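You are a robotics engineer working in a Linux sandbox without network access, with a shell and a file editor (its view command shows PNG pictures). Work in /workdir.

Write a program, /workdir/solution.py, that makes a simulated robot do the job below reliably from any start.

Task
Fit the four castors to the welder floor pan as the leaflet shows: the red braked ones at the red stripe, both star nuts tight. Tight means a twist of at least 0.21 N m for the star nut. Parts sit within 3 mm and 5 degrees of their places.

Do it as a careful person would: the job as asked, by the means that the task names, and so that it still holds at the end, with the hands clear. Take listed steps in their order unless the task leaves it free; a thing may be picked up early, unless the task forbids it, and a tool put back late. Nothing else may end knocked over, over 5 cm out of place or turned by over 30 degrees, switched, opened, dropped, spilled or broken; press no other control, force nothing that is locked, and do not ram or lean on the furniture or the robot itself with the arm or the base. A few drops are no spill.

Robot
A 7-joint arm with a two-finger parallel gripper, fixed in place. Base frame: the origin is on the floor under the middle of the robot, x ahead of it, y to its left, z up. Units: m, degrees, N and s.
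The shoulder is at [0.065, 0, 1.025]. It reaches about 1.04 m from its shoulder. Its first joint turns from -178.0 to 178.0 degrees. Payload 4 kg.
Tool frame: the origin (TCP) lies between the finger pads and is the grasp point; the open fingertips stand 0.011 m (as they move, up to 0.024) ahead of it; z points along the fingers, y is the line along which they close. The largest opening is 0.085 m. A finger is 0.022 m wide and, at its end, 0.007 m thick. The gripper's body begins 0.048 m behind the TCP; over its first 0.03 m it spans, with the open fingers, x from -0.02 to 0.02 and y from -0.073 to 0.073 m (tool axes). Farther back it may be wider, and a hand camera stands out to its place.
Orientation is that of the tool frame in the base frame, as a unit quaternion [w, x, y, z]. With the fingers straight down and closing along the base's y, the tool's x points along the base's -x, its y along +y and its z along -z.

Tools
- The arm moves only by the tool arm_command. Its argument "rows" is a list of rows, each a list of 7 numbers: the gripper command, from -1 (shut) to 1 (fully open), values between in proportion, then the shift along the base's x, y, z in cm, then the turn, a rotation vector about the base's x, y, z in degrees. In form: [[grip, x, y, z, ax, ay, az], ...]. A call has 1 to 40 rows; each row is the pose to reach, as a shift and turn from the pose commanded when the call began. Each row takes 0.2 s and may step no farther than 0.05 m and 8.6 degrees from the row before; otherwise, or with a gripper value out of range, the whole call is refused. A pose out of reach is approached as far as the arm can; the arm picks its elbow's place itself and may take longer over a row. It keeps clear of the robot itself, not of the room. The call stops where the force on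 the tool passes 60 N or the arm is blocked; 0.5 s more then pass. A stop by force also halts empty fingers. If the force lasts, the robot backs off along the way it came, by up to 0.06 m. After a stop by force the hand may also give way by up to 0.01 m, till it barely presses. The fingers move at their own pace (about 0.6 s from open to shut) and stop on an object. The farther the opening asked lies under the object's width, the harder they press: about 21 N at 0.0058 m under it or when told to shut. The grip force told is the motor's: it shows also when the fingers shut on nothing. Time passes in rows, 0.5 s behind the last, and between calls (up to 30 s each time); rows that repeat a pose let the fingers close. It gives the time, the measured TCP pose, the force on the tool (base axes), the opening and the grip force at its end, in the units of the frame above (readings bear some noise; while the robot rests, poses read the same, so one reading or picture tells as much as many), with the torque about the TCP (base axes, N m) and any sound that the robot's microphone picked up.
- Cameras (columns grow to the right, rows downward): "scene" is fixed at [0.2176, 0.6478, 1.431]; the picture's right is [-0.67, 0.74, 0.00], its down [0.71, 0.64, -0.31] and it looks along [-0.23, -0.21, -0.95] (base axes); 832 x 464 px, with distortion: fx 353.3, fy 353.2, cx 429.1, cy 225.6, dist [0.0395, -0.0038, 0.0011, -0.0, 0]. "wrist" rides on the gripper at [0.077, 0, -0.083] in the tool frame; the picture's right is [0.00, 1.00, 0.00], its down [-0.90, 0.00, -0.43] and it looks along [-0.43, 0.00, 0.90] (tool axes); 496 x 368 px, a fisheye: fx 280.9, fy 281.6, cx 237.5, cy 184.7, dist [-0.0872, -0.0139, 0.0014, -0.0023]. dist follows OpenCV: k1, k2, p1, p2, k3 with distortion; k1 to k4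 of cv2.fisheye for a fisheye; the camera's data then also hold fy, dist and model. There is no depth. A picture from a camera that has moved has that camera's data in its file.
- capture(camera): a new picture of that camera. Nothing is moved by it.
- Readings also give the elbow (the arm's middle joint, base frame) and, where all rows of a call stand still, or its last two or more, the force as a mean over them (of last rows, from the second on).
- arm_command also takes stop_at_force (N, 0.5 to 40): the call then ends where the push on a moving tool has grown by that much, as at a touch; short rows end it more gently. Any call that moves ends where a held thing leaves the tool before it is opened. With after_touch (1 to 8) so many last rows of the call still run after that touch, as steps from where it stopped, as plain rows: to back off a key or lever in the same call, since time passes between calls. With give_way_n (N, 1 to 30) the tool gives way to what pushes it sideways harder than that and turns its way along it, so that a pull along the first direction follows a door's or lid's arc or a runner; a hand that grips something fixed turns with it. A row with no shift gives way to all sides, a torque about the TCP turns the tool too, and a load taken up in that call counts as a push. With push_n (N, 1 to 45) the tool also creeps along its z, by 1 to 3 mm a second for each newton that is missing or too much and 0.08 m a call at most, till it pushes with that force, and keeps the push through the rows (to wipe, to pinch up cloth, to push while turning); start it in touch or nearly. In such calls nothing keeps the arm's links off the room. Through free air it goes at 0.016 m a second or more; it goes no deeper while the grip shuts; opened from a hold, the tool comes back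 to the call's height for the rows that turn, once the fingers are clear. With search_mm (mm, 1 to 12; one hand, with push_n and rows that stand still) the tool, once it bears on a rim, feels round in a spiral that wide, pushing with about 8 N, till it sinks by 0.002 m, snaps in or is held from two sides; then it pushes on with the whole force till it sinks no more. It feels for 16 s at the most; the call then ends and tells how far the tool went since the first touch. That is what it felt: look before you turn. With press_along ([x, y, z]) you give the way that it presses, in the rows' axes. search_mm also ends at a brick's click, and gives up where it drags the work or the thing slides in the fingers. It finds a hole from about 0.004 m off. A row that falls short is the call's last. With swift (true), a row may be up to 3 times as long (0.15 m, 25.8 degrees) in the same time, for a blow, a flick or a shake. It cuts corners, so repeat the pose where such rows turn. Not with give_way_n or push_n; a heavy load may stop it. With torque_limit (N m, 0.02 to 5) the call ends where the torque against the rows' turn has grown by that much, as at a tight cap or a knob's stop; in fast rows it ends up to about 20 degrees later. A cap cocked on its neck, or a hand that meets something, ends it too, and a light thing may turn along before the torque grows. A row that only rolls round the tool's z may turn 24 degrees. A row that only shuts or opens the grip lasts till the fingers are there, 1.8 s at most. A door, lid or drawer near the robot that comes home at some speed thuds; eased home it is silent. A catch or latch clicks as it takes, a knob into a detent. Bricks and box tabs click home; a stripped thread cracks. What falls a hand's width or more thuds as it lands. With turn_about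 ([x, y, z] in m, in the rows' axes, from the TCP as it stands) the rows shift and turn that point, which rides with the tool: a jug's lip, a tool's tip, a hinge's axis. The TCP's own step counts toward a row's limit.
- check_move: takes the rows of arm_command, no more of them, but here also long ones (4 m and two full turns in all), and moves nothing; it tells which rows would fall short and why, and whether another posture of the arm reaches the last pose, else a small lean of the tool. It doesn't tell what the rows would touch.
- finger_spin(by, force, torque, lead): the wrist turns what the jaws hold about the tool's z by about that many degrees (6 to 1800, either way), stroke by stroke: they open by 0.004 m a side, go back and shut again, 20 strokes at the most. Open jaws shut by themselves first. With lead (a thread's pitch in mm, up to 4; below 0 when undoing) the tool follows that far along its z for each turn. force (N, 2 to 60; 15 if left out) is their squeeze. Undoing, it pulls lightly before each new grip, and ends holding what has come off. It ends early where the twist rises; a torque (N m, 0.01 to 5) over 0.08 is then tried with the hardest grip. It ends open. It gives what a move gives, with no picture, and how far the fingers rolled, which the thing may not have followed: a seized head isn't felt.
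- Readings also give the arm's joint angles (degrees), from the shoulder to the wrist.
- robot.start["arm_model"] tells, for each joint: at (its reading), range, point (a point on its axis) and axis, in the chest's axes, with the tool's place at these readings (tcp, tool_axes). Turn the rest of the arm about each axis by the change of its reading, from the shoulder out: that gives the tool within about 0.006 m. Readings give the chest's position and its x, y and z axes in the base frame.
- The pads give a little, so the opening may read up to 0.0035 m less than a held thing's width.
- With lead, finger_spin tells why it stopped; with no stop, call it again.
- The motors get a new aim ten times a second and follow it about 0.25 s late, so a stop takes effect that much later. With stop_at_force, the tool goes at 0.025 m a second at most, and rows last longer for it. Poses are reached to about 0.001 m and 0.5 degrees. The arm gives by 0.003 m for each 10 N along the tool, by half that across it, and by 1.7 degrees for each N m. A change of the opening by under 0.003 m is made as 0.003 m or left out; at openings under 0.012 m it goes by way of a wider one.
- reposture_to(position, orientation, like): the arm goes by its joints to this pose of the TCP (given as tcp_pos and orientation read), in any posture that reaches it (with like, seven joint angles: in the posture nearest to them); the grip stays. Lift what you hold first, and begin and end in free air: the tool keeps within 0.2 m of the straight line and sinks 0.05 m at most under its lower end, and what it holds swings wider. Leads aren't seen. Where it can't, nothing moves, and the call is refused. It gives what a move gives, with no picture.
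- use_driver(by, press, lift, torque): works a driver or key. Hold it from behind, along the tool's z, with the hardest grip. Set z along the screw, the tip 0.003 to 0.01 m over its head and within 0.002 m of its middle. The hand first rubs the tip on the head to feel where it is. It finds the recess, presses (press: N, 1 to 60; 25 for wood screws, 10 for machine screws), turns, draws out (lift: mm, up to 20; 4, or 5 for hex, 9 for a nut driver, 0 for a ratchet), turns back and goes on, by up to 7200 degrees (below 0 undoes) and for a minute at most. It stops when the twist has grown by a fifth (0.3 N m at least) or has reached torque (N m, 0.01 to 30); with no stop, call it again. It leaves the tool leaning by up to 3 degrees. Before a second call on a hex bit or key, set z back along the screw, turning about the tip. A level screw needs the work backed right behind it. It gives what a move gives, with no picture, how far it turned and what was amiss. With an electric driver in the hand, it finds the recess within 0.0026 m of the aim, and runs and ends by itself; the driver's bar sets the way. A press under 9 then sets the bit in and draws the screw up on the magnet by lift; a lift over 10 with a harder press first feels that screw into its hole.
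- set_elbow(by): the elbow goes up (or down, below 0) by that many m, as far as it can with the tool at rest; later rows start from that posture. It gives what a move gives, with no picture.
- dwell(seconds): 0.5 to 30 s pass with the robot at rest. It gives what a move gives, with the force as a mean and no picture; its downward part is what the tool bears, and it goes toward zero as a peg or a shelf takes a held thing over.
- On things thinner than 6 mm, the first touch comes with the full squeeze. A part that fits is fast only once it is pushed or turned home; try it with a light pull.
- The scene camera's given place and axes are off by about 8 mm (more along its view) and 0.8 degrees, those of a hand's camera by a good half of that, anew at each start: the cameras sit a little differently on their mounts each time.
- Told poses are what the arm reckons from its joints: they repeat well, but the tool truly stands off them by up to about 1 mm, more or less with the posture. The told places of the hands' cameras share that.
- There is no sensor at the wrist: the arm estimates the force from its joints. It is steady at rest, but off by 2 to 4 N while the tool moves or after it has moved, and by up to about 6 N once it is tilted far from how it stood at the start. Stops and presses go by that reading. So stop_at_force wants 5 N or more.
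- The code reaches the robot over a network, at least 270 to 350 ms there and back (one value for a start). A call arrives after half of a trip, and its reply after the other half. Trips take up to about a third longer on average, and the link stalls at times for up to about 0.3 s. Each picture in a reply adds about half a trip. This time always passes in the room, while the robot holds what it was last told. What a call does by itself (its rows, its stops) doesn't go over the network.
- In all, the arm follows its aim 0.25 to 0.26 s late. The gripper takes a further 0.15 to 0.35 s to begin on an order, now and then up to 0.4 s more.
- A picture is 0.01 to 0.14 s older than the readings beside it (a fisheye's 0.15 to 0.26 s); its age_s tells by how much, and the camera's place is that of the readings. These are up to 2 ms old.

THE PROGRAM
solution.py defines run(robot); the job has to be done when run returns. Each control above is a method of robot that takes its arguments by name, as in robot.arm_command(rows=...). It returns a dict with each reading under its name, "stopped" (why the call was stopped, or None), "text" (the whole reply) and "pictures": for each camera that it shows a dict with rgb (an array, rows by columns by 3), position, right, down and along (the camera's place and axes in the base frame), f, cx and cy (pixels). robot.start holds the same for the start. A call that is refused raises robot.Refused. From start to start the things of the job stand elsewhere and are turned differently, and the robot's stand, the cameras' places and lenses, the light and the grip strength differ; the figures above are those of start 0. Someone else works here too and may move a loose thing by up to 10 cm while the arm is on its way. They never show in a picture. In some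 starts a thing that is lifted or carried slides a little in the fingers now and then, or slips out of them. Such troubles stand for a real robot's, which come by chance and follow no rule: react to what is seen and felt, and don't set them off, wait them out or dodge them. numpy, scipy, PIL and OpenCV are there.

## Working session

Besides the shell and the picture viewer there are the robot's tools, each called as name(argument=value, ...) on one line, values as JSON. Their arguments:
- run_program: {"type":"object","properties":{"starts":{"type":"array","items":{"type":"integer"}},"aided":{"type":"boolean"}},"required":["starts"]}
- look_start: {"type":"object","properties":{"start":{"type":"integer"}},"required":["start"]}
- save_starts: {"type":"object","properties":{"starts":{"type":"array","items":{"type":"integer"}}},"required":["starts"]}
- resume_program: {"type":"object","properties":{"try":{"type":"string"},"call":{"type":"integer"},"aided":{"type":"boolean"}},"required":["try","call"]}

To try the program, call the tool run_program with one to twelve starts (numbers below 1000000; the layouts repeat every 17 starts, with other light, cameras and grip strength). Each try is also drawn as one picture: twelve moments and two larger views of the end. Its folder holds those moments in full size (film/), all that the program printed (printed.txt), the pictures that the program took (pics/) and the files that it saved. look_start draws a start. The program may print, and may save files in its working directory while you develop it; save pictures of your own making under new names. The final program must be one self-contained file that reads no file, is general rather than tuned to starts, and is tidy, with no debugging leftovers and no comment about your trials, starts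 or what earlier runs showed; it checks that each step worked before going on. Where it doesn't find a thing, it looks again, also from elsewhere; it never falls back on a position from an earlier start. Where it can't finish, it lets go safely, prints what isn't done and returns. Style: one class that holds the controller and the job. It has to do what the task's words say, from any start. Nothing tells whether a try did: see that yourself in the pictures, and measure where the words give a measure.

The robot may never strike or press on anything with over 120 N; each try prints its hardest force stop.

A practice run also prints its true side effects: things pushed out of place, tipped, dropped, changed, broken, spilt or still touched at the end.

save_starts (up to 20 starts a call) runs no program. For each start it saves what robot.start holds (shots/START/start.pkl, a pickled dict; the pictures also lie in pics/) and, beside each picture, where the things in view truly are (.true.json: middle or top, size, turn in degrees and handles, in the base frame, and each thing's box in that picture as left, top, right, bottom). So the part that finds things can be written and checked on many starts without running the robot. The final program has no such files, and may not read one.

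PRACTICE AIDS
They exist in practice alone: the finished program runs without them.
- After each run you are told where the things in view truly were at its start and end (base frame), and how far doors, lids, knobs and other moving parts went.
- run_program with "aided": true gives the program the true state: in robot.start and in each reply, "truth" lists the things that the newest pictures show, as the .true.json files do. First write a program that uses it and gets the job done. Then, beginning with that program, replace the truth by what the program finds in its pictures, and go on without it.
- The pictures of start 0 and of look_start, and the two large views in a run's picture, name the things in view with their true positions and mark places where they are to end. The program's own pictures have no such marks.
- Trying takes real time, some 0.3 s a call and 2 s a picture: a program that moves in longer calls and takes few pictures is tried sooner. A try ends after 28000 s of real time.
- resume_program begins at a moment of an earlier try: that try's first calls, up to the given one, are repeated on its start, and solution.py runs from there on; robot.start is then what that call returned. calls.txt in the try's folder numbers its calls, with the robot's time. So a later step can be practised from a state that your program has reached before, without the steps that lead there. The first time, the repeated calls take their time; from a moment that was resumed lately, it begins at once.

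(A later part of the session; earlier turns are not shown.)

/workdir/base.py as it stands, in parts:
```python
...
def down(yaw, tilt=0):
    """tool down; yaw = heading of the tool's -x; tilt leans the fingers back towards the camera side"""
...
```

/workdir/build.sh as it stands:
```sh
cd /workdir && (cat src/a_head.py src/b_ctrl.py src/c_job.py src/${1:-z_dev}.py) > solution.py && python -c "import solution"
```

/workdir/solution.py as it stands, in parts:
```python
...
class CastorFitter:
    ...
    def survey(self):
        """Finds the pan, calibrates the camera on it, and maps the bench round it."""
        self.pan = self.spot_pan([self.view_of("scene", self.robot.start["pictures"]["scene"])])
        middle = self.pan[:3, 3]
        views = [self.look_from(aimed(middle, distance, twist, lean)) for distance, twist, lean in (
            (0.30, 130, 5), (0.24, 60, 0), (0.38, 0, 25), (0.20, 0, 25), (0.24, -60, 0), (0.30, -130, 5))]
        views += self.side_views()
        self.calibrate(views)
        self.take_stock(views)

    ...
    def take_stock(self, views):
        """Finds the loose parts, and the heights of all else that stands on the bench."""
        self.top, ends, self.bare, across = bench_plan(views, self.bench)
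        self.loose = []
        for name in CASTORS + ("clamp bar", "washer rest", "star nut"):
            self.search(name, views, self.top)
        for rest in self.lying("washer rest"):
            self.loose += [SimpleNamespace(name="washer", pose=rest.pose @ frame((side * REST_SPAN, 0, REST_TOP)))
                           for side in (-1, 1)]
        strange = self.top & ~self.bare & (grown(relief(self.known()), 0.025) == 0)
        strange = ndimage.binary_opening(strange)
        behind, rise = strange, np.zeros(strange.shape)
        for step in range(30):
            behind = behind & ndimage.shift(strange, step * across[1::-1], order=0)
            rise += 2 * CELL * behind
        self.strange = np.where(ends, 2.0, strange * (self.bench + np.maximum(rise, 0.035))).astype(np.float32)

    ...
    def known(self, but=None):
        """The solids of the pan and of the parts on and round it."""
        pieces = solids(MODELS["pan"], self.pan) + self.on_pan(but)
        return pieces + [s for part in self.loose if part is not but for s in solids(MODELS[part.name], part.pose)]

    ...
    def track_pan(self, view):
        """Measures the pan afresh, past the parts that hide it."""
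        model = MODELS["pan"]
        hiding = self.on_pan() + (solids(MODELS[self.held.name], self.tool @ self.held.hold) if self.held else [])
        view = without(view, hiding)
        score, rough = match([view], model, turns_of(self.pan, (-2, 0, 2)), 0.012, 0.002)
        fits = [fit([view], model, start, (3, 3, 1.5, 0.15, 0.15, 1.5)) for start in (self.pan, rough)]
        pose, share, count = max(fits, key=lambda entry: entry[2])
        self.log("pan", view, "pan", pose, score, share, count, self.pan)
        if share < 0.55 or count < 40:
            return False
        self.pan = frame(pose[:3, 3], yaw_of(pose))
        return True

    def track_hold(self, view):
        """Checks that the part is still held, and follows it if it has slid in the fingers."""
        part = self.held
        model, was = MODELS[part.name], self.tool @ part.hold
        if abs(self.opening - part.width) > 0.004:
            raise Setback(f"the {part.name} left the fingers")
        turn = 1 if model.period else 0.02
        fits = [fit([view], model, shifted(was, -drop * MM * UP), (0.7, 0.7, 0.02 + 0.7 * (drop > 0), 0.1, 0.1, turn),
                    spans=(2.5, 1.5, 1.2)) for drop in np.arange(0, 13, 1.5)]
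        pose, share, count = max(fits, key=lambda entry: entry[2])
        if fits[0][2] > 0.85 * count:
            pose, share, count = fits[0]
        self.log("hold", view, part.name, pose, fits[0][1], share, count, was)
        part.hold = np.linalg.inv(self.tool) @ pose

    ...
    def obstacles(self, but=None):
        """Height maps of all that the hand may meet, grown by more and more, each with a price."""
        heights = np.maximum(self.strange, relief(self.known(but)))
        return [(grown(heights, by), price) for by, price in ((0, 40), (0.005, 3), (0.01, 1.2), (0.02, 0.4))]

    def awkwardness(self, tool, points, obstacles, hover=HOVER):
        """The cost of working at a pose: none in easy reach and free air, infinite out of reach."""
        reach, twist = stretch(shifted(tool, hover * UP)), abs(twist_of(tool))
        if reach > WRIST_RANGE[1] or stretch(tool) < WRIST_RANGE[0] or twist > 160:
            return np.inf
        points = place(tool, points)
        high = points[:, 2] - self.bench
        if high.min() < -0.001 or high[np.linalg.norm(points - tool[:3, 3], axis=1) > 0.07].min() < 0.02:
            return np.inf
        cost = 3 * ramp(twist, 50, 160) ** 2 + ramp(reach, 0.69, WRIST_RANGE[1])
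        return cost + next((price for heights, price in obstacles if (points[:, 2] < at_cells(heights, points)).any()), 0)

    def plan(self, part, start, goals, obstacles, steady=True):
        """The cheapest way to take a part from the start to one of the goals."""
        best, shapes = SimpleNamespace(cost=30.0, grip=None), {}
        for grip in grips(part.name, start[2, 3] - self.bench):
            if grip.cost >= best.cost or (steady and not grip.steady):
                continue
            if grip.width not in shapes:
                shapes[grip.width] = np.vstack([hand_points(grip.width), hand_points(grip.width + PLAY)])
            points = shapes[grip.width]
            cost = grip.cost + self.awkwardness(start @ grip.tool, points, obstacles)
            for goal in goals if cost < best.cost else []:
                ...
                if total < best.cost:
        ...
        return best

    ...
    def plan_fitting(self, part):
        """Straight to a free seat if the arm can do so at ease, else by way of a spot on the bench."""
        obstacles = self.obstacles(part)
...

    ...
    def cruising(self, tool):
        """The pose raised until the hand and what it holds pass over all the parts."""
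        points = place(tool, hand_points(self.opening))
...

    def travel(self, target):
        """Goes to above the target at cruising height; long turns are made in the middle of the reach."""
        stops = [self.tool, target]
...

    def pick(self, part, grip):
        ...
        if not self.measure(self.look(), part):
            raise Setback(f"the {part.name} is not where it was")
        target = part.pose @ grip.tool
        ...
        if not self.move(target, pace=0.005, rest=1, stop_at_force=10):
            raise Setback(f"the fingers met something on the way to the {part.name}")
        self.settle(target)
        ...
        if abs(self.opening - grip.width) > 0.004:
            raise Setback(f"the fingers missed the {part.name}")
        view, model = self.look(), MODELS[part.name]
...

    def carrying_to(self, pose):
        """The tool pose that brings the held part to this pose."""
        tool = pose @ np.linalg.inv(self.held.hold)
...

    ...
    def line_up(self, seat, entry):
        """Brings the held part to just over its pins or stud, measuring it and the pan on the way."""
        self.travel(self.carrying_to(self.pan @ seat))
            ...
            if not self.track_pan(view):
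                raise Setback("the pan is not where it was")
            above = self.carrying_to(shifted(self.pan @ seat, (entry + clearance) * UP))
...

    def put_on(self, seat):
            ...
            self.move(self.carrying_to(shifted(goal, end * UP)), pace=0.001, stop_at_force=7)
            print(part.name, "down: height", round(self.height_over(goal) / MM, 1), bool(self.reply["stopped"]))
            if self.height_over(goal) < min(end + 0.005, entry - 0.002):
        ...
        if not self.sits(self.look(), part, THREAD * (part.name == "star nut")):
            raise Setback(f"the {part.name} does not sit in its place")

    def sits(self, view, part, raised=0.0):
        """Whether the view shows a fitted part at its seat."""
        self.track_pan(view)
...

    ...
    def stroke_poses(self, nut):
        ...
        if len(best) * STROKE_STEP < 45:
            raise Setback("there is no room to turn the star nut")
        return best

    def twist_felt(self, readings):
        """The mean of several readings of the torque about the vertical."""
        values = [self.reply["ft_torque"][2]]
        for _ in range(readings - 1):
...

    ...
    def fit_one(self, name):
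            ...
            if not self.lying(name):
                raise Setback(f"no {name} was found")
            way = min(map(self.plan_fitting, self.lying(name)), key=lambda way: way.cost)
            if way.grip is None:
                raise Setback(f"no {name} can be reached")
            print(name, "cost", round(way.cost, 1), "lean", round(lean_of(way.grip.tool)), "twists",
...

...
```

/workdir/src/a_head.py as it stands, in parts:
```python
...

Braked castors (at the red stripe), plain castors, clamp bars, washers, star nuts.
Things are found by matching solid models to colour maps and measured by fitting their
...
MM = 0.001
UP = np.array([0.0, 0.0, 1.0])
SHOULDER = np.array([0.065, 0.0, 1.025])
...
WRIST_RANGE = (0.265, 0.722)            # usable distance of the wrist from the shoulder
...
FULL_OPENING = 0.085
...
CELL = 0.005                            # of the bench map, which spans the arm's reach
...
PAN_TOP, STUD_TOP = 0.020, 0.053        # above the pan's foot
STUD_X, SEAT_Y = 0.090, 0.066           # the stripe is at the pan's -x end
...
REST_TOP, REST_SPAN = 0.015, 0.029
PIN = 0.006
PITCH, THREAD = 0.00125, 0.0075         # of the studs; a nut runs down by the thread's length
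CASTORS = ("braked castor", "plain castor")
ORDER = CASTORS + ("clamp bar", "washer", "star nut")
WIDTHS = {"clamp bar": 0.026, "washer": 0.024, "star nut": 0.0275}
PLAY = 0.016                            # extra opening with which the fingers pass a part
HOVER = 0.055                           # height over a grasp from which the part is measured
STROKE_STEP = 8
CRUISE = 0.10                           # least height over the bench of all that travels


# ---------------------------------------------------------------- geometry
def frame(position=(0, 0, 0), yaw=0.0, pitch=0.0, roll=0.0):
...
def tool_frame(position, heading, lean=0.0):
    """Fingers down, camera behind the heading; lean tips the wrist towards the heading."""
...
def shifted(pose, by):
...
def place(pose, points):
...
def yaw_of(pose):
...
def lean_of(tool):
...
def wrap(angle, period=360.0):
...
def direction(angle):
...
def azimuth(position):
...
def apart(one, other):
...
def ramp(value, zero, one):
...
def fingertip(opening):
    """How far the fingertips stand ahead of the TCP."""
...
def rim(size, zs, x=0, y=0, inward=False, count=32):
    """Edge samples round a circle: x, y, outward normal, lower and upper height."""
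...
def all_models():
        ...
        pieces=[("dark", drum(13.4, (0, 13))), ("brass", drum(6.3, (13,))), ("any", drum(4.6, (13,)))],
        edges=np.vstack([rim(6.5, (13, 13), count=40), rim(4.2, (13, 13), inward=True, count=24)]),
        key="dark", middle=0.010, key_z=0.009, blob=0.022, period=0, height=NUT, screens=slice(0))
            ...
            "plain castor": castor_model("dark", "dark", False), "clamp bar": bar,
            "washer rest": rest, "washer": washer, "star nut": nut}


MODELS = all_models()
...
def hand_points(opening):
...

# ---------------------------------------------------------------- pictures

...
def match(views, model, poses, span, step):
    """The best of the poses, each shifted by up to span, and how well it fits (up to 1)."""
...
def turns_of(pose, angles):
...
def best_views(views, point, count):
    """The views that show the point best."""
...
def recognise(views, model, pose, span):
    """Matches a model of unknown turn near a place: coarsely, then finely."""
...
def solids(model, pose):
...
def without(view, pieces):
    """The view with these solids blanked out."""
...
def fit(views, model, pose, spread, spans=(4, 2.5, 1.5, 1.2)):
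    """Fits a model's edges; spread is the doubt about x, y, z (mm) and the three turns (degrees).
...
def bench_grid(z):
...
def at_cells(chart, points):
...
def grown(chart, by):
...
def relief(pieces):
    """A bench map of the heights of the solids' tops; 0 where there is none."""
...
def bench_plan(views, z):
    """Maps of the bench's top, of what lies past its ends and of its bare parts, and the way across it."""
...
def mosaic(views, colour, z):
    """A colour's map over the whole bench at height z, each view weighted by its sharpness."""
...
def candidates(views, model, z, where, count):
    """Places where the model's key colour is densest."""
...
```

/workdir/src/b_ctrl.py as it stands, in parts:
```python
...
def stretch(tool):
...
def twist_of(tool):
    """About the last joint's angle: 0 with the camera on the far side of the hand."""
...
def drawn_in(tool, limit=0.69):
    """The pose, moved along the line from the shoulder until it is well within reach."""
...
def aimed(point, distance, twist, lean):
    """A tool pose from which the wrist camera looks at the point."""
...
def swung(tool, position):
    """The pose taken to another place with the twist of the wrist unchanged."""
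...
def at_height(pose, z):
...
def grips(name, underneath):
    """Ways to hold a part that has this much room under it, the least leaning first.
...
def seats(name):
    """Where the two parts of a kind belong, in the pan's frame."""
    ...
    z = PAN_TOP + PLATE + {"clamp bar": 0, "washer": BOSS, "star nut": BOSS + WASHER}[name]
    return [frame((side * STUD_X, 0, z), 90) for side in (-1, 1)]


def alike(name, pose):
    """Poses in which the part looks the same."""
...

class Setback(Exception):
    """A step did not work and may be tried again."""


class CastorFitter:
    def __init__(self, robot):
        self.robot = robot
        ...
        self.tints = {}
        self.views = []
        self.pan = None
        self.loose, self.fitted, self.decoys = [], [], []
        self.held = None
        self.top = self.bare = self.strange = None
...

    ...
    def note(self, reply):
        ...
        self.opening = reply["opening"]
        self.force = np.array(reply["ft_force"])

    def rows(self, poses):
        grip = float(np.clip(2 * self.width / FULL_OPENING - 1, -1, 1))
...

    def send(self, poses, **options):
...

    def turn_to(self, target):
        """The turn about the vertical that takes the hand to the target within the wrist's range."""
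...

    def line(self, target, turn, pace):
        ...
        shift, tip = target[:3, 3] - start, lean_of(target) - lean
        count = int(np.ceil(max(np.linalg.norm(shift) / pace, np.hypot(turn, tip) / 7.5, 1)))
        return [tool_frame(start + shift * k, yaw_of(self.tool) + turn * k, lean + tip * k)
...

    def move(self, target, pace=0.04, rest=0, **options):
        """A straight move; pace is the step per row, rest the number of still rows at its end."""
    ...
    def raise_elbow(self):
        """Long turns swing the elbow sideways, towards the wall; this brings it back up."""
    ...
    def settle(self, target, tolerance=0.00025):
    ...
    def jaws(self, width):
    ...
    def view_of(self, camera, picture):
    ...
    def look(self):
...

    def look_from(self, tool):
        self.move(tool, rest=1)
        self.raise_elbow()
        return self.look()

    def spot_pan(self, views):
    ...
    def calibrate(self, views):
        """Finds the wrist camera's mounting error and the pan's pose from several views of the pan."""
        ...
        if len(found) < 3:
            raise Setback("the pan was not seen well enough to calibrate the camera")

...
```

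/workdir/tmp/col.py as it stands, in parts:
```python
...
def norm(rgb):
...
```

View /workdir/tmp/m.png

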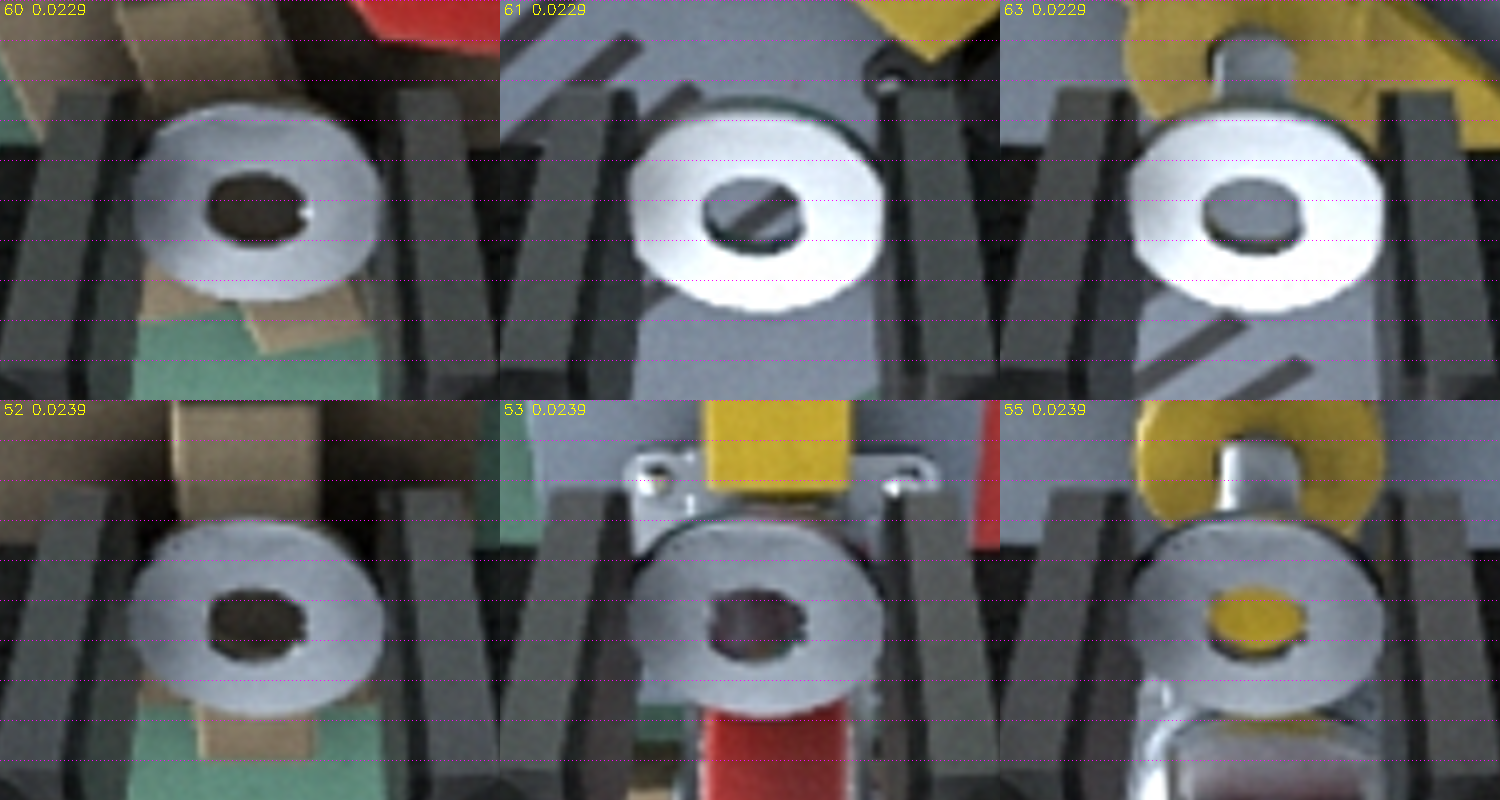

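```bash
cd /workdir && cp -r src tmp/src_v1 && python - <<'EOF'
import re
a=open('src/a_head.py').read()
a=a.replace('''STROKE_STEP = 8
''','''TURN_STEP = 7.5                         # the most that the hand turns in a row
TIGHT = 0.21                            # N m
BAR_DRAG = 2.0                          # tightening drags a bar round by about this much
''')
a=a.replace("rim(6.5, (13, 13), count=40), rim(4.2, (13, 13), inward=True, count=24)","rim(6.35, (13, 13), count=40), rim(4.1, (13, 13), inward=True, count=24)")
open('src/a_head.py','w').write(a)

b=open('src/b_ctrl.py').read()
b=b.replace('''class Setback(Exception):
    """A step did not work and may be tried again."""


class CastorFitter:
''','''def turning_grip(lean):
    """The hold on a star nut that sits on its washer, with the nut in the middle of the pads."""
    slope = np.sin(np.radians(lean))
    return tool_frame((0, 0, 0.002 + 0.003 * slope), 0, lean) @ frame((0.004 * slope, 0, -fingertip(WIDTHS["star nut"])))


class CastorFitter:
    """The controller and the job. A step that does not work raises RuntimeError and is tried again."""

''')
b=b.replace("raise Setback(","raise RuntimeError(")
b=b.replace('''    return [frame((side * STUD_X, 0, z), 90) for side in (-1, 1)]''','''    return [frame((side * STUD_X, 0, z), 90 + BAR_DRAG) for side in (-1, 1)]''')
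old=b[b.index("    def rows(self, poses):"):b.index("    def turn_to(self, target):")]
b=b.replace(old,'''    def send(self, poses, widths=None, **options):
        rows = []
        for pose, width in zip(poses, widths or itertools.repeat(self.width)):
            grip = np.clip(2 * width / FULL_OPENING - 1, -1, 1)
            turn = Rotation.from_matrix(pose[:3, :3] @ self.tool[:3, :3].T).as_rotvec(degrees=True)
            rows.append(np.r_[grip, 100 * (pose[:3, 3] - self.tool[:3, 3]), turn].tolist())
        self.note(self.robot.arm_command(rows=rows, **options))

''')
b=b.replace("np.hypot(turn, tip) / 7.5","np.hypot(turn, tip) / TURN_STEP")
b=b.replace('''        self.loose, self.fitted, self.decoys = [], [], []
''','''        self.calibrated = False
        self.loose, self.fitted, self.misses = [], [], []
''').replace("        self.views = []\n","")
b=b.replace('''        self.force = np.array(reply["ft_force"])
''','')
open('src/b_ctrl.py','w').write(b)
EOF
cat > src/c_job.py <<'EOF'
    def find_pan(self):
        """Looks for the pan with the scene camera and, failing that, with both cameras from elsewhere."""
        views = [self.view_of("scene", self.robot.capture(camera="scene")["pictures"]["scene"])]
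        self.pan = self.spot_pan(views)
        grid, green = mosaic(views, "green", self.bench)
        middle = grid[(green > 0.6) & (np.linalg.norm(grid[..., :2] - SHOULDER[:2], axis=-1) < 0.75)].mean(0)
        for aside in (0, -0.2, 0.2):
            if self.pan is None:
                views = [self.look_from(aimed(middle + aside * direction(azimuth(middle) + 90), 0.38, 0, 25)),
                         self.view_of("scene", self.robot.capture(camera="scene")["pictures"]["scene"])]
                self.pan = self.spot_pan(views)
        if self.pan is None:
            raise RuntimeError("the pan was not found")

    def survey(self):
        """Finds the pan, calibrates the camera on it, and maps the bench round it."""
        self.find_pan()
        middle = self.pan[:3, 3]
        views = [self.look_from(aimed(middle, distance, twist, lean)) for distance, twist, lean in (
            (0.30, 130, 5), (0.24, 60, 0), (0.38, 0, 25), (0.20, 0, 25), (0.24, -60, 0), (0.30, -130, 5))]
        views += self.side_views(1)
        self.calibrate(views)
        self.take_stock(views)
        self.calibrated = True

    def side_views(self, spread):
        middle = self.pan[:3, 3]
        outward, left = direction(azimuth(middle)), direction(azimuth(middle) + 90)
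        return [self.look_from(aimed(middle + a * outward + spread * b * left, 0.33, 0, 25))
                for a, b in ((-0.16, -0.18), (-0.08, 0.2))]

    def look_round(self, spread):
        """Looks at the pan and the bench afresh, beginning with the place where the hand is."""
        here = at_height(self.tool, self.bench)[:3, 3]
        self.move(drawn_in(at_height(self.tool, max(self.tool[2, 3], self.bench + 0.2))), pace=0.02)
        views = [self.look_from(aimed(here, 0.3, 0, 20))]
        views += [self.look_from(aimed(self.pan[:3, 3], 0.33, twist, lean)) for twist, lean in ((60, 5), (-60, 5), (0, 25))]
        if not self.track_pan(views[-1]):
            self.pan = recognise(views[1:], MODELS["pan"], self.pan, 0.13)[1]
            if not (self.track_pan(views[-1]) or self.track_pan(views[-2])):
                raise RuntimeError("the pan was lost from sight")
        views += self.side_views(spread)
        self.take_stock(views)

    def take_stock(self, views):
        """Finds the loose parts, and the heights of all else that stands on the bench."""
        self.top, ends, self.bare, across = bench_plan(views, self.bench)
        self.loose = []
        for name in CASTORS + ("clamp bar", "washer rest", "star nut"):
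            self.search(name, views)
        self.find_washers(views)
        strange = self.top & ~self.bare & (grown(relief(self.known()), 0.025) == 0)
        strange = ndimage.binary_opening(strange)
        behind, rise = strange, np.zeros(strange.shape)
        for step in range(30):
            behind = behind & ndimage.shift(strange, step * across[1::-1], order=0)
            rise += 2 * CELL * behind
        self.strange = np.where(ends, 2.0, strange * (self.bench + np.maximum(rise, 0.035))).astype(np.float32)

    def lying(self, name):
        return [part for part in self.loose if part.name == name]

    def missing(self, name):
        """How many parts of a kind are not accounted for."""
        parts = self.loose + self.fitted + [self.held] * bool(self.held)
        return (1 if name == "washer rest" else 2) - sum(part.name == name for part in parts)

    def known(self, *but):
        """The solids of the pan and of the parts on and round it."""
        loose = [part for part in self.loose if not any(part is other for other in but)]
        return (solids(MODELS["pan"], self.pan) + self.on_pan(*but)
                + [s for part in loose for s in solids(MODELS[part.name], part.pose)])

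    def on_pan(self, *but):
        fitted = [part for part in self.fitted if not any(part is other for other in but)]
        return [s for part in fitted for s in solids(MODELS[part.name], self.pan @ part.seat)]

    def is_decoy(self, name, pose):
        """Whether a close look has twice shown that there is no such part here."""
        return sum(kind == name and apart(pose, other) < 0.015 for kind, other in self.misses) >= 2

    def search(self, name, views):
        """Adds parts of this kind that the views show, on the bench or on the pan, to the loose ones."""
        model, missing, found = MODELS[name], self.missing(name), []
        heights = relief(self.known())
        guesses = candidates(views, model, self.bench, self.top & (heights == 0), 14) if missing else []
        if self.calibrated and missing and name != "washer rest":
            pan_top = self.pan[2, 3] + PAN_TOP
            guesses += candidates(views, model, pan_top, np.abs(heights - pan_top) < 0.001, 6)
        for guess in guesses:
            sure = [pose for score, pose in found if score > 0.62]
            if len(sure) >= missing:
                break
            if any(apart(guess, pose) < 0.4 * model.blob + 0.6 * model.height for pose in sure):
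                continue
            seeing = best_views(views, guess[:3, 3] + model.middle * UP, 3)
            score, pose = recognise(seeing, model, guess, 0.03 if name in CASTORS else 0.016)
            taken = [p for _, p in found] + [part.pose for part in self.loose]
            taken += [self.pan @ part.seat for part in self.fitted]
            if score > 0.45 and all(apart(pose, other) > 0.02 for other in taken) and not self.is_decoy(name, pose):
                found.append((score, pose))
        found.sort(key=lambda entry: -entry[0])
        self.loose += [SimpleNamespace(name=name, pose=pose, score=score) for score, pose in found[:missing]]

    def posts(self):
        """Where washers lie on their rest."""
        return [rest.pose @ frame((side * REST_SPAN, 0, REST_TOP)) for rest in self.lying("washer rest") for side in (-1, 1)]

    def find_washers(self, views):
        found = [match(best_views(views, post[:3, 3], 3), MODELS["washer"], [post], 0.006, 0.001) for post in self.posts()]
        print("posts", [round(score, 2) for score, _ in found])
        for score, pose in sorted(found, key=lambda entry: -entry[0])[:self.missing("washer")]:
            if score > 0.4 and not self.is_decoy("washer", pose):
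                self.loose.append(SimpleNamespace(name="washer", pose=pose, score=score))
        self.search("washer", views)

    def locate(self, view, name, pose, span):
        """Measures a part at a known height near a pose; None if the view does not show it there."""
        model, was = MODELS[name], pose
        turns = np.arange(-12, 13, 3) if model.period else [0]
        score, pose = match([view], model, turns_of(pose, turns), span, 0.001)
        pose, share, count = fit([view], model, pose, (2, 2, 0.02, 0.02, 0.02, 3 if model.period else 0.02),
                                 spans=(2.5, 1.5, 1.2))
        self.log("measure", view, name, pose, score, share, count, was)
        return frame(pose[:3, 3], yaw_of(pose)) if score > 0.5 and share > 0.5 else None

    def track_pan(self, view):
        """Measures the pan afresh, past the parts that hide it."""
        model = MODELS["pan"]
        view = without(view, self.on_pan())
        score, rough = match([view], model, turns_of(self.pan, (-2, 0, 2)), 0.012, 0.002)
        fits = [fit([view], model, start, (3, 3, 1.5, 0.15, 0.15, 1.5)) for start in (self.pan, rough)]
        pose, share, count = max(fits, key=lambda entry: entry[2])
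        self.log("pan", view, "pan", pose, score, share, count, self.pan)
        if share < 0.55 or count < 40:
            return False
        self.pan = frame(pose[:3, 3], yaw_of(pose))
        return True

    def track_hold(self, view):
        """Checks that the part is still held, and follows it if it has slid in the fingers."""
        part = self.held
        model, was = MODELS[part.name], self.tool @ part.hold
        if not self.holding():
            raise RuntimeError(f"the {part.name} left the fingers")
        turn = 1 if model.period else 0.02
        fits = [fit([view], model, shifted(was, -drop * MM * UP), (0.4, 0.4, 0.8, 0.1, 0.1, turn),
                    spans=(2.5, 1.5, 1.2)) for drop in np.r_[0, -3:0:1.5, 1.5:13:1.5]]
        pose, share, count = max(fits, key=lambda entry: entry[2])
        if fits[0][2] > 0.85 * count:
            pose, share, count = fits[0]
        self.log("hold", view, part.name, pose, fits[0][1], share, count, was)
        part.hold = np.linalg.inv(self.tool) @ pose

    def holding(self):
        return self.held is not None and abs(self.opening - self.held.width) < 0.004

    # ------------------------------------------------------------ planning

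    def obstacles(self, *but):
        """Height maps of all that the hand may meet, grown by more and more, each with a price."""
        heights = np.maximum(self.strange, relief(self.known(*but)))
        return [(grown(heights, by), price) for by, price in ((0, 40), (0.005, 3), (0.01, 1.2), (0.02, 0.4))]

    def awkwardness(self, tool, points, obstacles, hover=HOVER):
        """The cost of working at a pose: none in easy reach and free air, infinite out of reach."""
        reach, twist = stretch(shifted(tool, hover * UP)), abs(twist_of(tool))
        if reach > WRIST_RANGE[1] or stretch(tool) < WRIST_RANGE[0] or twist > 160:
            return np.inf
        points = place(tool, points)
        high = points[:, 2] - self.bench
        if high.min() < -0.001 or high[np.linalg.norm(points - tool[:3, 3], axis=1) > 0.07].min() < 0.02:
            return np.inf
        cost = 3 * ramp(twist, 50, 160) ** 2 + ramp(reach, 0.69, WRIST_RANGE[1])
        return cost + next((price for heights, price in obstacles if (points[:, 2] < at_cells(heights, points)).any()), 0)

    def room_under(self, pose):
        """How far the bench or the pan lies under a part."""
        x, y, z = place(np.linalg.inv(self.pan), pose[:3, 3])
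        return z - PAN_TOP if abs(x) < 0.13 and abs(y) < 0.1 else pose[2, 3] - self.bench

    def plan(self, part, start, goals, obstacles, steady=True):
        """The cheapest way to take a part from the start to one of the goals."""
        best, shapes = SimpleNamespace(cost=30.0, grip=None), {}
        for grip in grips(part.name, self.room_under(start)):
            if grip.cost >= best.cost or (steady and not grip.steady):
                continue
            if grip.width not in shapes:
                shapes[grip.width] = np.vstack([hand_points(grip.width), hand_points(grip.width + PLAY)])
            points = shapes[grip.width]
            cost = grip.cost + self.awkwardness(start @ grip.tool, points, obstacles)
            for goal in goals if cost < best.cost else []:
                total = cost + self.awkwardness(shifted(goal @ grip.tool, 0.007 * UP), points, obstacles)
                if total < best.cost:
                    best = SimpleNamespace(cost=total, grip=grip, goal=goal, part=part)
        return best

    def free_seats(self, name):
        taken = [part.seat for part in self.fitted if part.name == name]
        return [seat for seat in seats(name) if all(apart(seat, other) > 0.01 for other in taken)]

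    def spare_spot(self, near, obstacles):
        """A roomy place on the bench, in easy reach."""
        room = ndimage.distance_transform_edt(self.top & (obstacles[0][0] == 0)) * CELL
        grid = bench_grid(self.bench)
        reach = np.linalg.norm(grid[..., :2] - SHOULDER[:2], axis=-1)
        worth = np.minimum(room, 0.09) - 0.5 * np.maximum(np.abs(reach - 0.52) - 0.08, 0)
        return grid.reshape(-1, 3)[np.argmax(worth - 0.02 * np.linalg.norm(grid - near[:3, 3], axis=-1))]

    def plan_fitting(self, part):
        """Straight to a free seat if the arm can do so at ease, else by way of a spot on the bench."""
        obstacles = self.obstacles(part)
        goals = [self.pan @ pose for seat in self.free_seats(part.name) for pose in alike(part.name, seat)]
        best = self.plan(part, part.pose, goals, obstacles)
        best.seat = np.linalg.inv(self.pan) @ best.goal if best.grip else None
        if best.cost > 7:
            spot = self.spare_spot(part.pose, obstacles)
            for yaw in range(0, 360, 30):
                first = self.plan(part, part.pose, [frame(spot, yaw)], obstacles, steady=False)
                if first.cost + 2 < best.cost:
                    first.cost += 2 + self.plan(part, frame(spot, yaw), goals, obstacles).cost
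                    first.seat = None
                    best = min(best, first, key=lambda way: way.cost)
        return best

    # ------------------------------------------------------------ handling

    def cruising(self, tool):
        """The pose raised until the hand and what it holds pass over all the parts."""
        points = place(tool, hand_points(self.opening))
        if self.held:
            points = np.vstack([points] + solids(MODELS[self.held.name], tool @ self.held.hold))
        return drawn_in(shifted(tool, max(0, self.bench + CRUISE - points[:, 2].min()) * UP), WRIST_RANGE[1])

    def travel(self, target):
        """Goes to above the target at cruising height; long turns are made in the middle of the reach."""
        stops = [self.tool, target]
        if abs(twist_of(target) - twist_of(self.tool)) > 50:
            hub = SHOULDER + 0.5 * direction(azimuth(self.pan[:3, 3]))
            stops[1:1] = [swung(pose, np.r_[hub[:2], pose[2, 3]]) for pose in stops]
        for stop in map(self.cruising, stops):
            if not self.move(stop, pace=0.03):
                raise RuntimeError(f"the arm did not get through ({self.reply['stopped']})")
            self.raise_elbow()

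    def pick(self, part, grip):
        self.width = grip.width + PLAY
        above = shifted(part.pose @ grip.tool, HOVER * UP)
        self.travel(above)
        self.move(above, rest=2)
        pose = self.locate(self.look(), part.name, part.pose, 0.01)
        if pose is None:
            self.misses.append((part.name, part.pose))
            raise RuntimeError(f"the {part.name} is not where it was")
        part.pose, target = pose, pose @ grip.tool
        self.move(shifted(target, 0.04 * UP))
        if not self.move(target, pace=0.005, rest=1, stop_at_force=10):
            raise RuntimeError(f"the fingers met something on the way to the {part.name}")
        self.settle(target)
        self.jaws(0.0)
        self.send([self.tool] * 2)
        if abs(self.opening - grip.width) > 0.004:
            raise RuntimeError(f"the fingers missed the {part.name}")
        view, model = self.look(), MODELS[part.name]
        pose, share, count = fit([view], model, part.pose, (1.5, 1.5, 0.02, 0.02, 0.02, 2 if model.period else 0.02))
        self.log("grasp", view, part.name, pose, self.opening, share, count, part.pose)
        part.hold, part.width = np.linalg.inv(self.tool) @ pose, self.opening
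        self.loose = [other for other in self.loose if other is not part]
        self.held = part
        if not self.move(shifted(self.tool, 0.03 * UP), pace=0.01):
            raise RuntimeError(f"the {part.name} could not be lifted ({self.reply['stopped']})")

    def carrying_to(self, pose):
        """The tool pose that brings the held part to this pose."""
        tool = pose @ np.linalg.inv(self.held.hold)
        tool = tool_frame(tool[:3, 3], yaw_of(tool), lean_of(tool))
        return shifted(tool, pose[:3, 3] - (tool @ self.held.hold)[:3, 3])

    def height_over(self, pose):
        return (self.tool @ self.held.hold)[2, 3] - pose[2, 3]

    def let_go(self):
        self.jaws(self.opening + PLAY)
        self.send([self.tool])
        self.held = None
        self.move(shifted(self.tool, HOVER * UP), pace=0.015, rest=2)

    def set_down(self, pose):
        part = self.held
        self.travel(self.carrying_to(pose))
        self.send([self.tool] * 2)
        self.track_hold(self.look())
        self.move(self.carrying_to(shifted(pose, 0.025 * UP)))
        self.move(self.carrying_to(shifted(pose, -0.001 * UP)), pace=0.002, stop_at_force=7)
        self.let_go()
        part.pose = pose
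        self.loose.append(part)

    def put_by(self):
        """Sets the held part down where it can be taken afresh: a washer on its rest, all else on the bench."""
        spots = [self.spare_spot(self.tool, self.obstacles())]
        if self.held.name == "washer":
            spots[:0] = [post[:3, 3] for post in self.posts() if all(apart(post, w.pose) > 0.02 for w in self.lying("washer"))]
        self.set_down(frame(spots[0], yaw_of(tool_frame(spots[0], azimuth(spots[0]) - 180) @ self.held.hold)))

    def line_up(self, seat, entry):
        """Brings the held part to just over its pins or stud, measuring it and the pan on the way."""
        self.travel(self.carrying_to(self.pan @ seat))
        self.send([self.tool] * 2)
        for clearance in (0.008, 0.002):
            view = self.look()
            self.track_hold(view)
            if not self.track_pan(self.past_hand(view)):
                raise RuntimeError("the pan is not where it was")
            above = self.carrying_to(shifted(self.pan @ seat, (entry + clearance) * UP))
            self.move(at_height(above, self.tool[2, 3]))
            self.move(above, pace=0.01, rest=2)
        self.settle(above)

    def put_on(self, seat):
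        """Lowers the held part on to its pins or stud, feeling for them if need be, and lets go once it is down."""
        part = self.held
        entry = PIN if part.name in CASTORS else STUD_TOP - seat[2, 3]
        end = {"washer": max(0.0, -self.room_in_fingers()), "star nut": THREAD}.get(part.name, 0.0)
        for _ in range(3):
            self.line_up(seat, entry)
            goal = self.pan @ seat
            self.move(self.carrying_to(shifted(goal, (end - 0.001) * UP)), pace=0.001, stop_at_force=7)
            print(part.name, "down: height", round(self.height_over(goal) / MM, 1), "end", round(end / MM, 1), bool(self.reply["stopped"]))
            if self.holding() and self.height_over(goal) > end + 0.002:
                self.send([self.tool] * 5, push_n=8, search_mm=3, press_along=[0, 0, -1])
                print("SEARCHED", part.name, round(self.height_over(goal) / MM, 1), self.reply["stopped"])
            if not self.holding() or self.height_over(goal) < end + 0.002:
                break
            self.move(shifted(self.tool, 0.012 * UP), pace=0.005)
        else:
            raise RuntimeError(f"the {part.name} does not go on")
        self.let_go()
        part.seat, part.tight = seat, False
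        self.fitted.append(part)
        if not self.sits(self.look(), part, THREAD * (part.name == "star nut")):
            self.fitted.pop()
            raise RuntimeError(f"the {part.name} does not sit in its place")

    def room_in_fingers(self):
        """The height of the fingertips' lowest point over the held part's underside."""
        tips = place(self.tool, np.array([(x, 0, fingertip(self.opening)) for x in (-0.011, 0.011)]))
        return tips[:, 2].min() - (self.tool @ self.held.hold)[2, 3]

    def sits(self, view, part, raised=0.0):
        """Whether the view shows a fitted part at its seat."""
        self.track_pan(view)
        model, expected = MODELS[part.name], shifted(self.pan @ part.seat, raised * UP)
        pose, share, count = fit([view], model, expected, (2, 2, 0.02, 0.02, 0.02, 3 if model.period else 0.02))
        self.log("sits", view, part.name, pose, 0, share, count, expected)
        return share > 0.45 and apart(pose, expected) < 0.002 and abs(wrap(yaw_of(pose) - yaw_of(expected))) < 3

    # ------------------------------------------------------------ tightening

    def round_nut(self, nut, grip, heading):
        return frame((self.pan @ nut.seat)[:3, 3], heading) @ grip

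    def stroke_range(self, nut):
        """The grip and the first and last heading of the best clockwise stroke that is in reach and in the clear."""
        stack = [part for part in self.fitted if apart(part.seat, nut.seat) < 0.01]
        obstacles = [(grown(np.maximum(self.strange, relief(self.known(*stack))), 0.003), np.inf)]
        points = np.vstack([hand_points(WIDTHS["star nut"] + extra) for extra in (0, NUT_PLAY)])
        headings = azimuth((self.pan @ nut.seat)[:3, 3]) - 180 + np.arange(75, -76, -TURN_STEP)
        ways = []
        for grip in map(turning_grip, range(0, 41, 5)):
            runs = itertools.groupby(headings, lambda heading: self.awkwardness(
                self.round_nut(nut, grip, heading), points, obstacles, 0) < np.inf)
            for run in (list(run) for free, run in runs if free):
                spare = max(0, run[0] - run[-1] - 105) / 2
                ways.append((grip, run[0] - spare, run[-1] + spare))
        ways = [way for way in ways if way[1] - way[2] >= 45]
        if not ways:
            raise RuntimeError("there is no room to turn the star nut")
        return max(ways, key=lambda way: way[1] - way[2] - 1.5 * lean_of(way[0]))

    def twist_felt(self, nut):
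        """The torque on the hand about the nut's axis."""
        arm = self.tool[:3, 3] - (self.pan @ nut.seat)[:3, 3]
        return (self.reply["ft_torque"] + np.cross(arm, self.reply["ft_force"]))[2]

    def stroke(self, nut, grip, first, last, press):
        """Swings back, grips the nut as hard as the hand can, turns it and lets go. Gives the torque at the end."""
        def arc(start, end, sink):
            steps = np.linspace(0, 1, int(abs(end - start) / TURN_STEP) + 2)[1:]
            return [shifted(self.round_nut(nut, grip, start + k * (end - start)), sink(k) * UP) for k in steps]
        lead = PITCH * (first - last) / 360 + press
        back = arc(first + wrap(yaw_of(self.tool) - first), first, lambda k: k * lead)
        back += back[-1:]
        forth = back[-1:] * 2 + arc(first, last, lambda k: (1 - k) * lead)
        self.send(back + forth, [self.width] * len(back) + [0.0] * len(forth))
        if self.reply["stopped"] or abs(self.opening - WIDTHS["star nut"]) > 0.004:
            raise RuntimeError(f"the star nut could not be turned ({self.reply['stopped']})")
        borne = self.twist_felt(nut)
        self.jaws(self.width)
        return borne - self.twist_felt(nut)

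    def tighten(self, nut):
        """Runs the nut down and goes on until it has twice borne more than the torque asked."""
        grip, first, last = self.stroke_range(nut)
        print("sweep", round(first - last), "lean", round(lean_of(grip)))
        self.width = WIDTHS["star nut"] + NUT_PLAY
        self.travel(self.round_nut(nut, grip, first))
        self.move(shifted(self.round_nut(nut, grip, first), 0.035 * UP), pace=0.02)
        if not self.move(self.round_nut(nut, grip, first), pace=0.005, stop_at_force=10):
            raise RuntimeError("the fingers met something on the way to the star nut")
        felt, turned = [0.0], 0.0
        while sum(torque > TIGHT + 0.03 for torque in felt[-5:]) < 2 or np.mean(felt[-4:]) < 0.15:
            if turned > 1.5 * 360 * THREAD / PITCH:
                raise RuntimeError("the star nut does not get tight")
            short = 10 * (len(felt) % 3) * (max(felt[-3:]) > 0.12)
            felt.append(self.stroke(nut, grip, first, last + short, 0.001 * (turned < 150)))
            turned += first - last - short
            print("%.2f" % felt[-1], end=" ")
            if len(felt) % 4 == 0 and not self.track_pan(self.look()):
                raise RuntimeError("the pan is not where it was")
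        print("TURNED", round(turned), np.round(felt[-6:], 2))
        self.move(shifted(self.tool, HOVER * UP), pace=0.015, rest=2)
        nut.tight = self.sits(self.look(), nut)
        if not nut.tight:
            raise RuntimeError("the star nut is stiff but not down")

    # ------------------------------------------------------------ the job

    def fit_one(self, name):
        """Takes the handiest part of a kind to its seat, or to a spot from where it gets there."""
        if not self.lying(name):
            raise RuntimeError(f"no {name} was found")
        way = min(map(self.plan_fitting, self.lying(name)), key=lambda way: way.cost)
        if way.grip is None:
            raise RuntimeError(f"no {name} can be reached")
        print(name, "cost", round(way.cost, 1), "lean", round(lean_of(way.grip.tool)), "twists",
              round(twist_of(way.part.pose @ way.grip.tool)), round(twist_of(way.goal @ way.grip.tool)),
              "staged" * (way.seat is None))
        self.pick(way.part, way.grip)
        if way.seat is None:
            self.set_down(way.goal)
        else:
            self.put_on(way.seat)

    def slack_nuts(self):
        return [part for part in self.fitted if part.name == "star nut" and not part.tight]

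    def left_to_do(self):
        return ([f"fit a {name}" for name in ORDER for _ in self.free_seats(name)]
                + ["tighten a star nut"] * len(self.slack_nuts() + self.free_seats("star nut")))

    def recover(self, setbacks):
        """After a setback: frees the hand, and finds out how things stand."""
        if not self.holding():
            self.held = None
            self.jaws(max(self.opening, WIDTHS["washer"]) + PLAY / 2)
        self.look_round(1 + 0.4 * (setbacks % 3 == 2))
        if self.held:
            self.put_by()

    def work(self):
        setbacks, astray = 0, False
        while self.left_to_do() and setbacks < MOST_SETBACKS:
            try:
                if not self.calibrated:
                    self.survey()
                elif astray:
                    self.recover(setbacks)
                elif self.slack_nuts():
                    self.tighten(self.slack_nuts()[0])
                else:
                    self.fit_one(next(name for name in ORDER if self.free_seats(name)))
                astray = False
            except (RuntimeError, self.robot.Refused) as problem:
                print("SETBACK", round(self.reply["time_s"]), problem)
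                setbacks, astray = setbacks + 1, True
        self.move(drawn_in(shifted(self.tool, 0.08 * UP)))
        print("NOT DONE: " + ", ".join(self.left_to_do()) if self.left_to_do() else "DONE")
EOF
python - <<'EOF'
a=open('/workdir/src/a_head.py').read()
a=a.replace('''HOVER = 0.055''','''NUT_PLAY = 0.012                        # the same between two strokes on a nut
HOVER = 0.055''')
a=a.replace('''CRUISE = 0.10                           # least height over the bench of all that travels
''','''CRUISE = 0.10                           # least height over the bench of all that travels
MOST_SETBACKS = 6
''')
open('/workdir/src/a_head.py','w').write(a)
b=open('/workdir/src/b_ctrl.py').read()
b=b.replace('''    def look_from(self, tool):
        self.move(tool, rest=1)
        self.raise_elbow()
        return self.look()
''','''    def past_hand(self, view):
        """The view without the part that is held."""
        return without(view, solids(MODELS[self.held.name], view.tool @ self.held.hold)) if self.held else view

    def look_from(self, tool):
        self.move(tool, rest=1)
        self.raise_elbow()
        return self.past_hand(self.look())
''')
open('/workdir/src/b_ctrl.py','w').write(b)
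EOF
cat > src/z_dev.py <<'EOF'


class Spy:
    def __init__(self, robot):
        self._r, self.truth = robot, None

    def __getattr__(self, name):
        thing = getattr(self._r, name)
        if name in ("start", "Refused"):
            return thing

        def call(**args):
            reply = thing(**args)
            if name == "capture":
                self.truth = reply.get("truth")
            if reply.get("stopped") and "changed by as much" not in reply["stopped"]:
                print("  stop:", round(reply["time_s"]), reply["stopped"][:110])
            sounds = [l for l in reply["text"].split("\n") if "sound" in l or "heard" in l]
            if sounds:
                print("  sound:", round(reply.get("time_s", 0)), sounds)
            return reply
        return call


class Dev(CastorFitter):
    count = 0

    def log(self, what, view, name, pose, score, share, count, was):
        import pickle
        d = np.linalg.inv(was) @ pose
        d_world = (pose[:3, 3] - was[:3, 3]) / MM
        Dev.count += 1
        t = self.robot.truth
        t = (t["things"] if isinstance(t, dict) else t) or []
        true_name, dz = {"pan": ("welder floor pan", .0265), "washer": ("wide washer", .001), "clamp bar": (name, .0085),
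                         "star nut": (name, .0065)}.get(name, (name, .00125))
        near = sorted((x for x in t if x["name"] == true_name), key=lambda x: np.linalg.norm(x["centre"] - pose[:3, 3]))
        err = f"err {((pose[:3, 3] + dz * UP - near[0]['centre']) / MM).round(1)}" if near else ""
        print(f"  {Dev.count} t{self.reply['time_s']:.0f} {what} {name[:6]} sc {score:.3f} sh {share:.2f} n {count} d {d_world.round(1)} {yaw_of(d):.1f} {err}")
        pickle.dump(dict(what=what, name=name, pose=pose, was=was, mount=self.mount, pan=self.pan, truth=t,
                         view={k: v for k, v in vars(view).items() if k not in ("maps", "tones", "clear")}),
                    open(f"v{Dev.count:03d}.pkl", "wb"))

    def take_stock(self, views):
        import pickle
        pickle.dump(dict(mount=self.mount, pan=self.pan, truth=self.robot.truth, fitted=self.fitted, views=[{k: v for k, v in vars(w).items()
                    if k not in ("maps", "tones", "clear")} for w in views]), open(f"survey{Dev.count or ''}.pkl", "wb"))
        super().take_stock(views)
        print("stock", Dev.count, [(p.name[:6], round(getattr(p, "score", 0), 2)) for p in self.loose])


def run(robot):
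    import contextlib, traceback
    with open("log.txt", "w", buffering=1) as out, contextlib.redirect_stdout(out):
        try:
            Dev(Spy(robot)).work()
        except Exception:
            print("CRASH", traceback.format_exc())
    print(" | ".join(l.strip()[:60] for l in open("log.txt") if l.startswith(("SETBACK", "CRASH", "DONE", "NOT")))[:300])
EOF
sh build.sh; cat runs/011_start12/pics/*wrist.true.json 2>/dev/null | head -c 600; ls runs/011_start12/pics | head -4; cat shots/0/pics/*scene.true.json | head -c 900
```

```text
000_scene.json
000_scene.png
000_wrist.json
000_wrist.png
{"time_s": 0.0, "things": [{"name": "welder floor pan", "centre": [0.388, 0.551, 0.756], "size": [0.26, 0.2, 0.053], "yaw": -45.0, "tilt": 0, "foot_top_z": [0.73, 0.783], "box": [243, 321, 402, 455]}, {"name": "braked castor", "centre": [0.461, 0.359, 0.732], "size": [0.05, 0.05, 0.005], "yaw": 81.0, "tilt": 0, "foot_top_z": [0.73, 0.735], "box": [220, 320, 249, 348]}, {"name": "braked castor", "centre": [0.162, 0.685, 0.732], "size": [0.05, 0.05, 0.005], "yaw": 103.0, "tilt": 0, "foot_top_z": [0.73, 0.735], "box": [450, 319, 484, 355]}, {"name": "clamp bar", "centre": [0.06, 0.649, 0.739], "size": [0.026, 0.091, 0.017], "yaw": 19.0, "tilt": 0, "foot_top_z": [0.73, 0.747], "box": [463, 270, 510, 299]}, {"name": "wide washer", "centre": [0.267, 0.418, 0.746], "size": [0.024, 0.023, 0.002], "yaw": -42.0, "tilt": 0, "foot_top_z": [0.745, 0.747], "box": [321, 276, 334, 288]}, {"name": "plain
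```

```bash
cd /workdir && python - <<'EOF'
c=open('src/c_job.py').read()
c=c.replace('''        end = {"washer": max(0.0, -self.room_in_fingers()), "star nut": THREAD}.get(part.name, 0.0)
        for _ in range(3):
            self.line_up(seat, entry)
''','''        for _ in range(3):
            self.line_up(seat, entry)
            end = {"washer": max(0.0, -self.room_in_fingers()), "star nut": THREAD}.get(part.name, 0.0)
''')
open('src/c_job.py','w').write(c)
d=open('src/z_dev.py').read().replace("(name, .00125)","(name, .0025)")
open('src/z_dev.py','w').write(d)
EOF
sh build.sh
```

```text
(no output)
```

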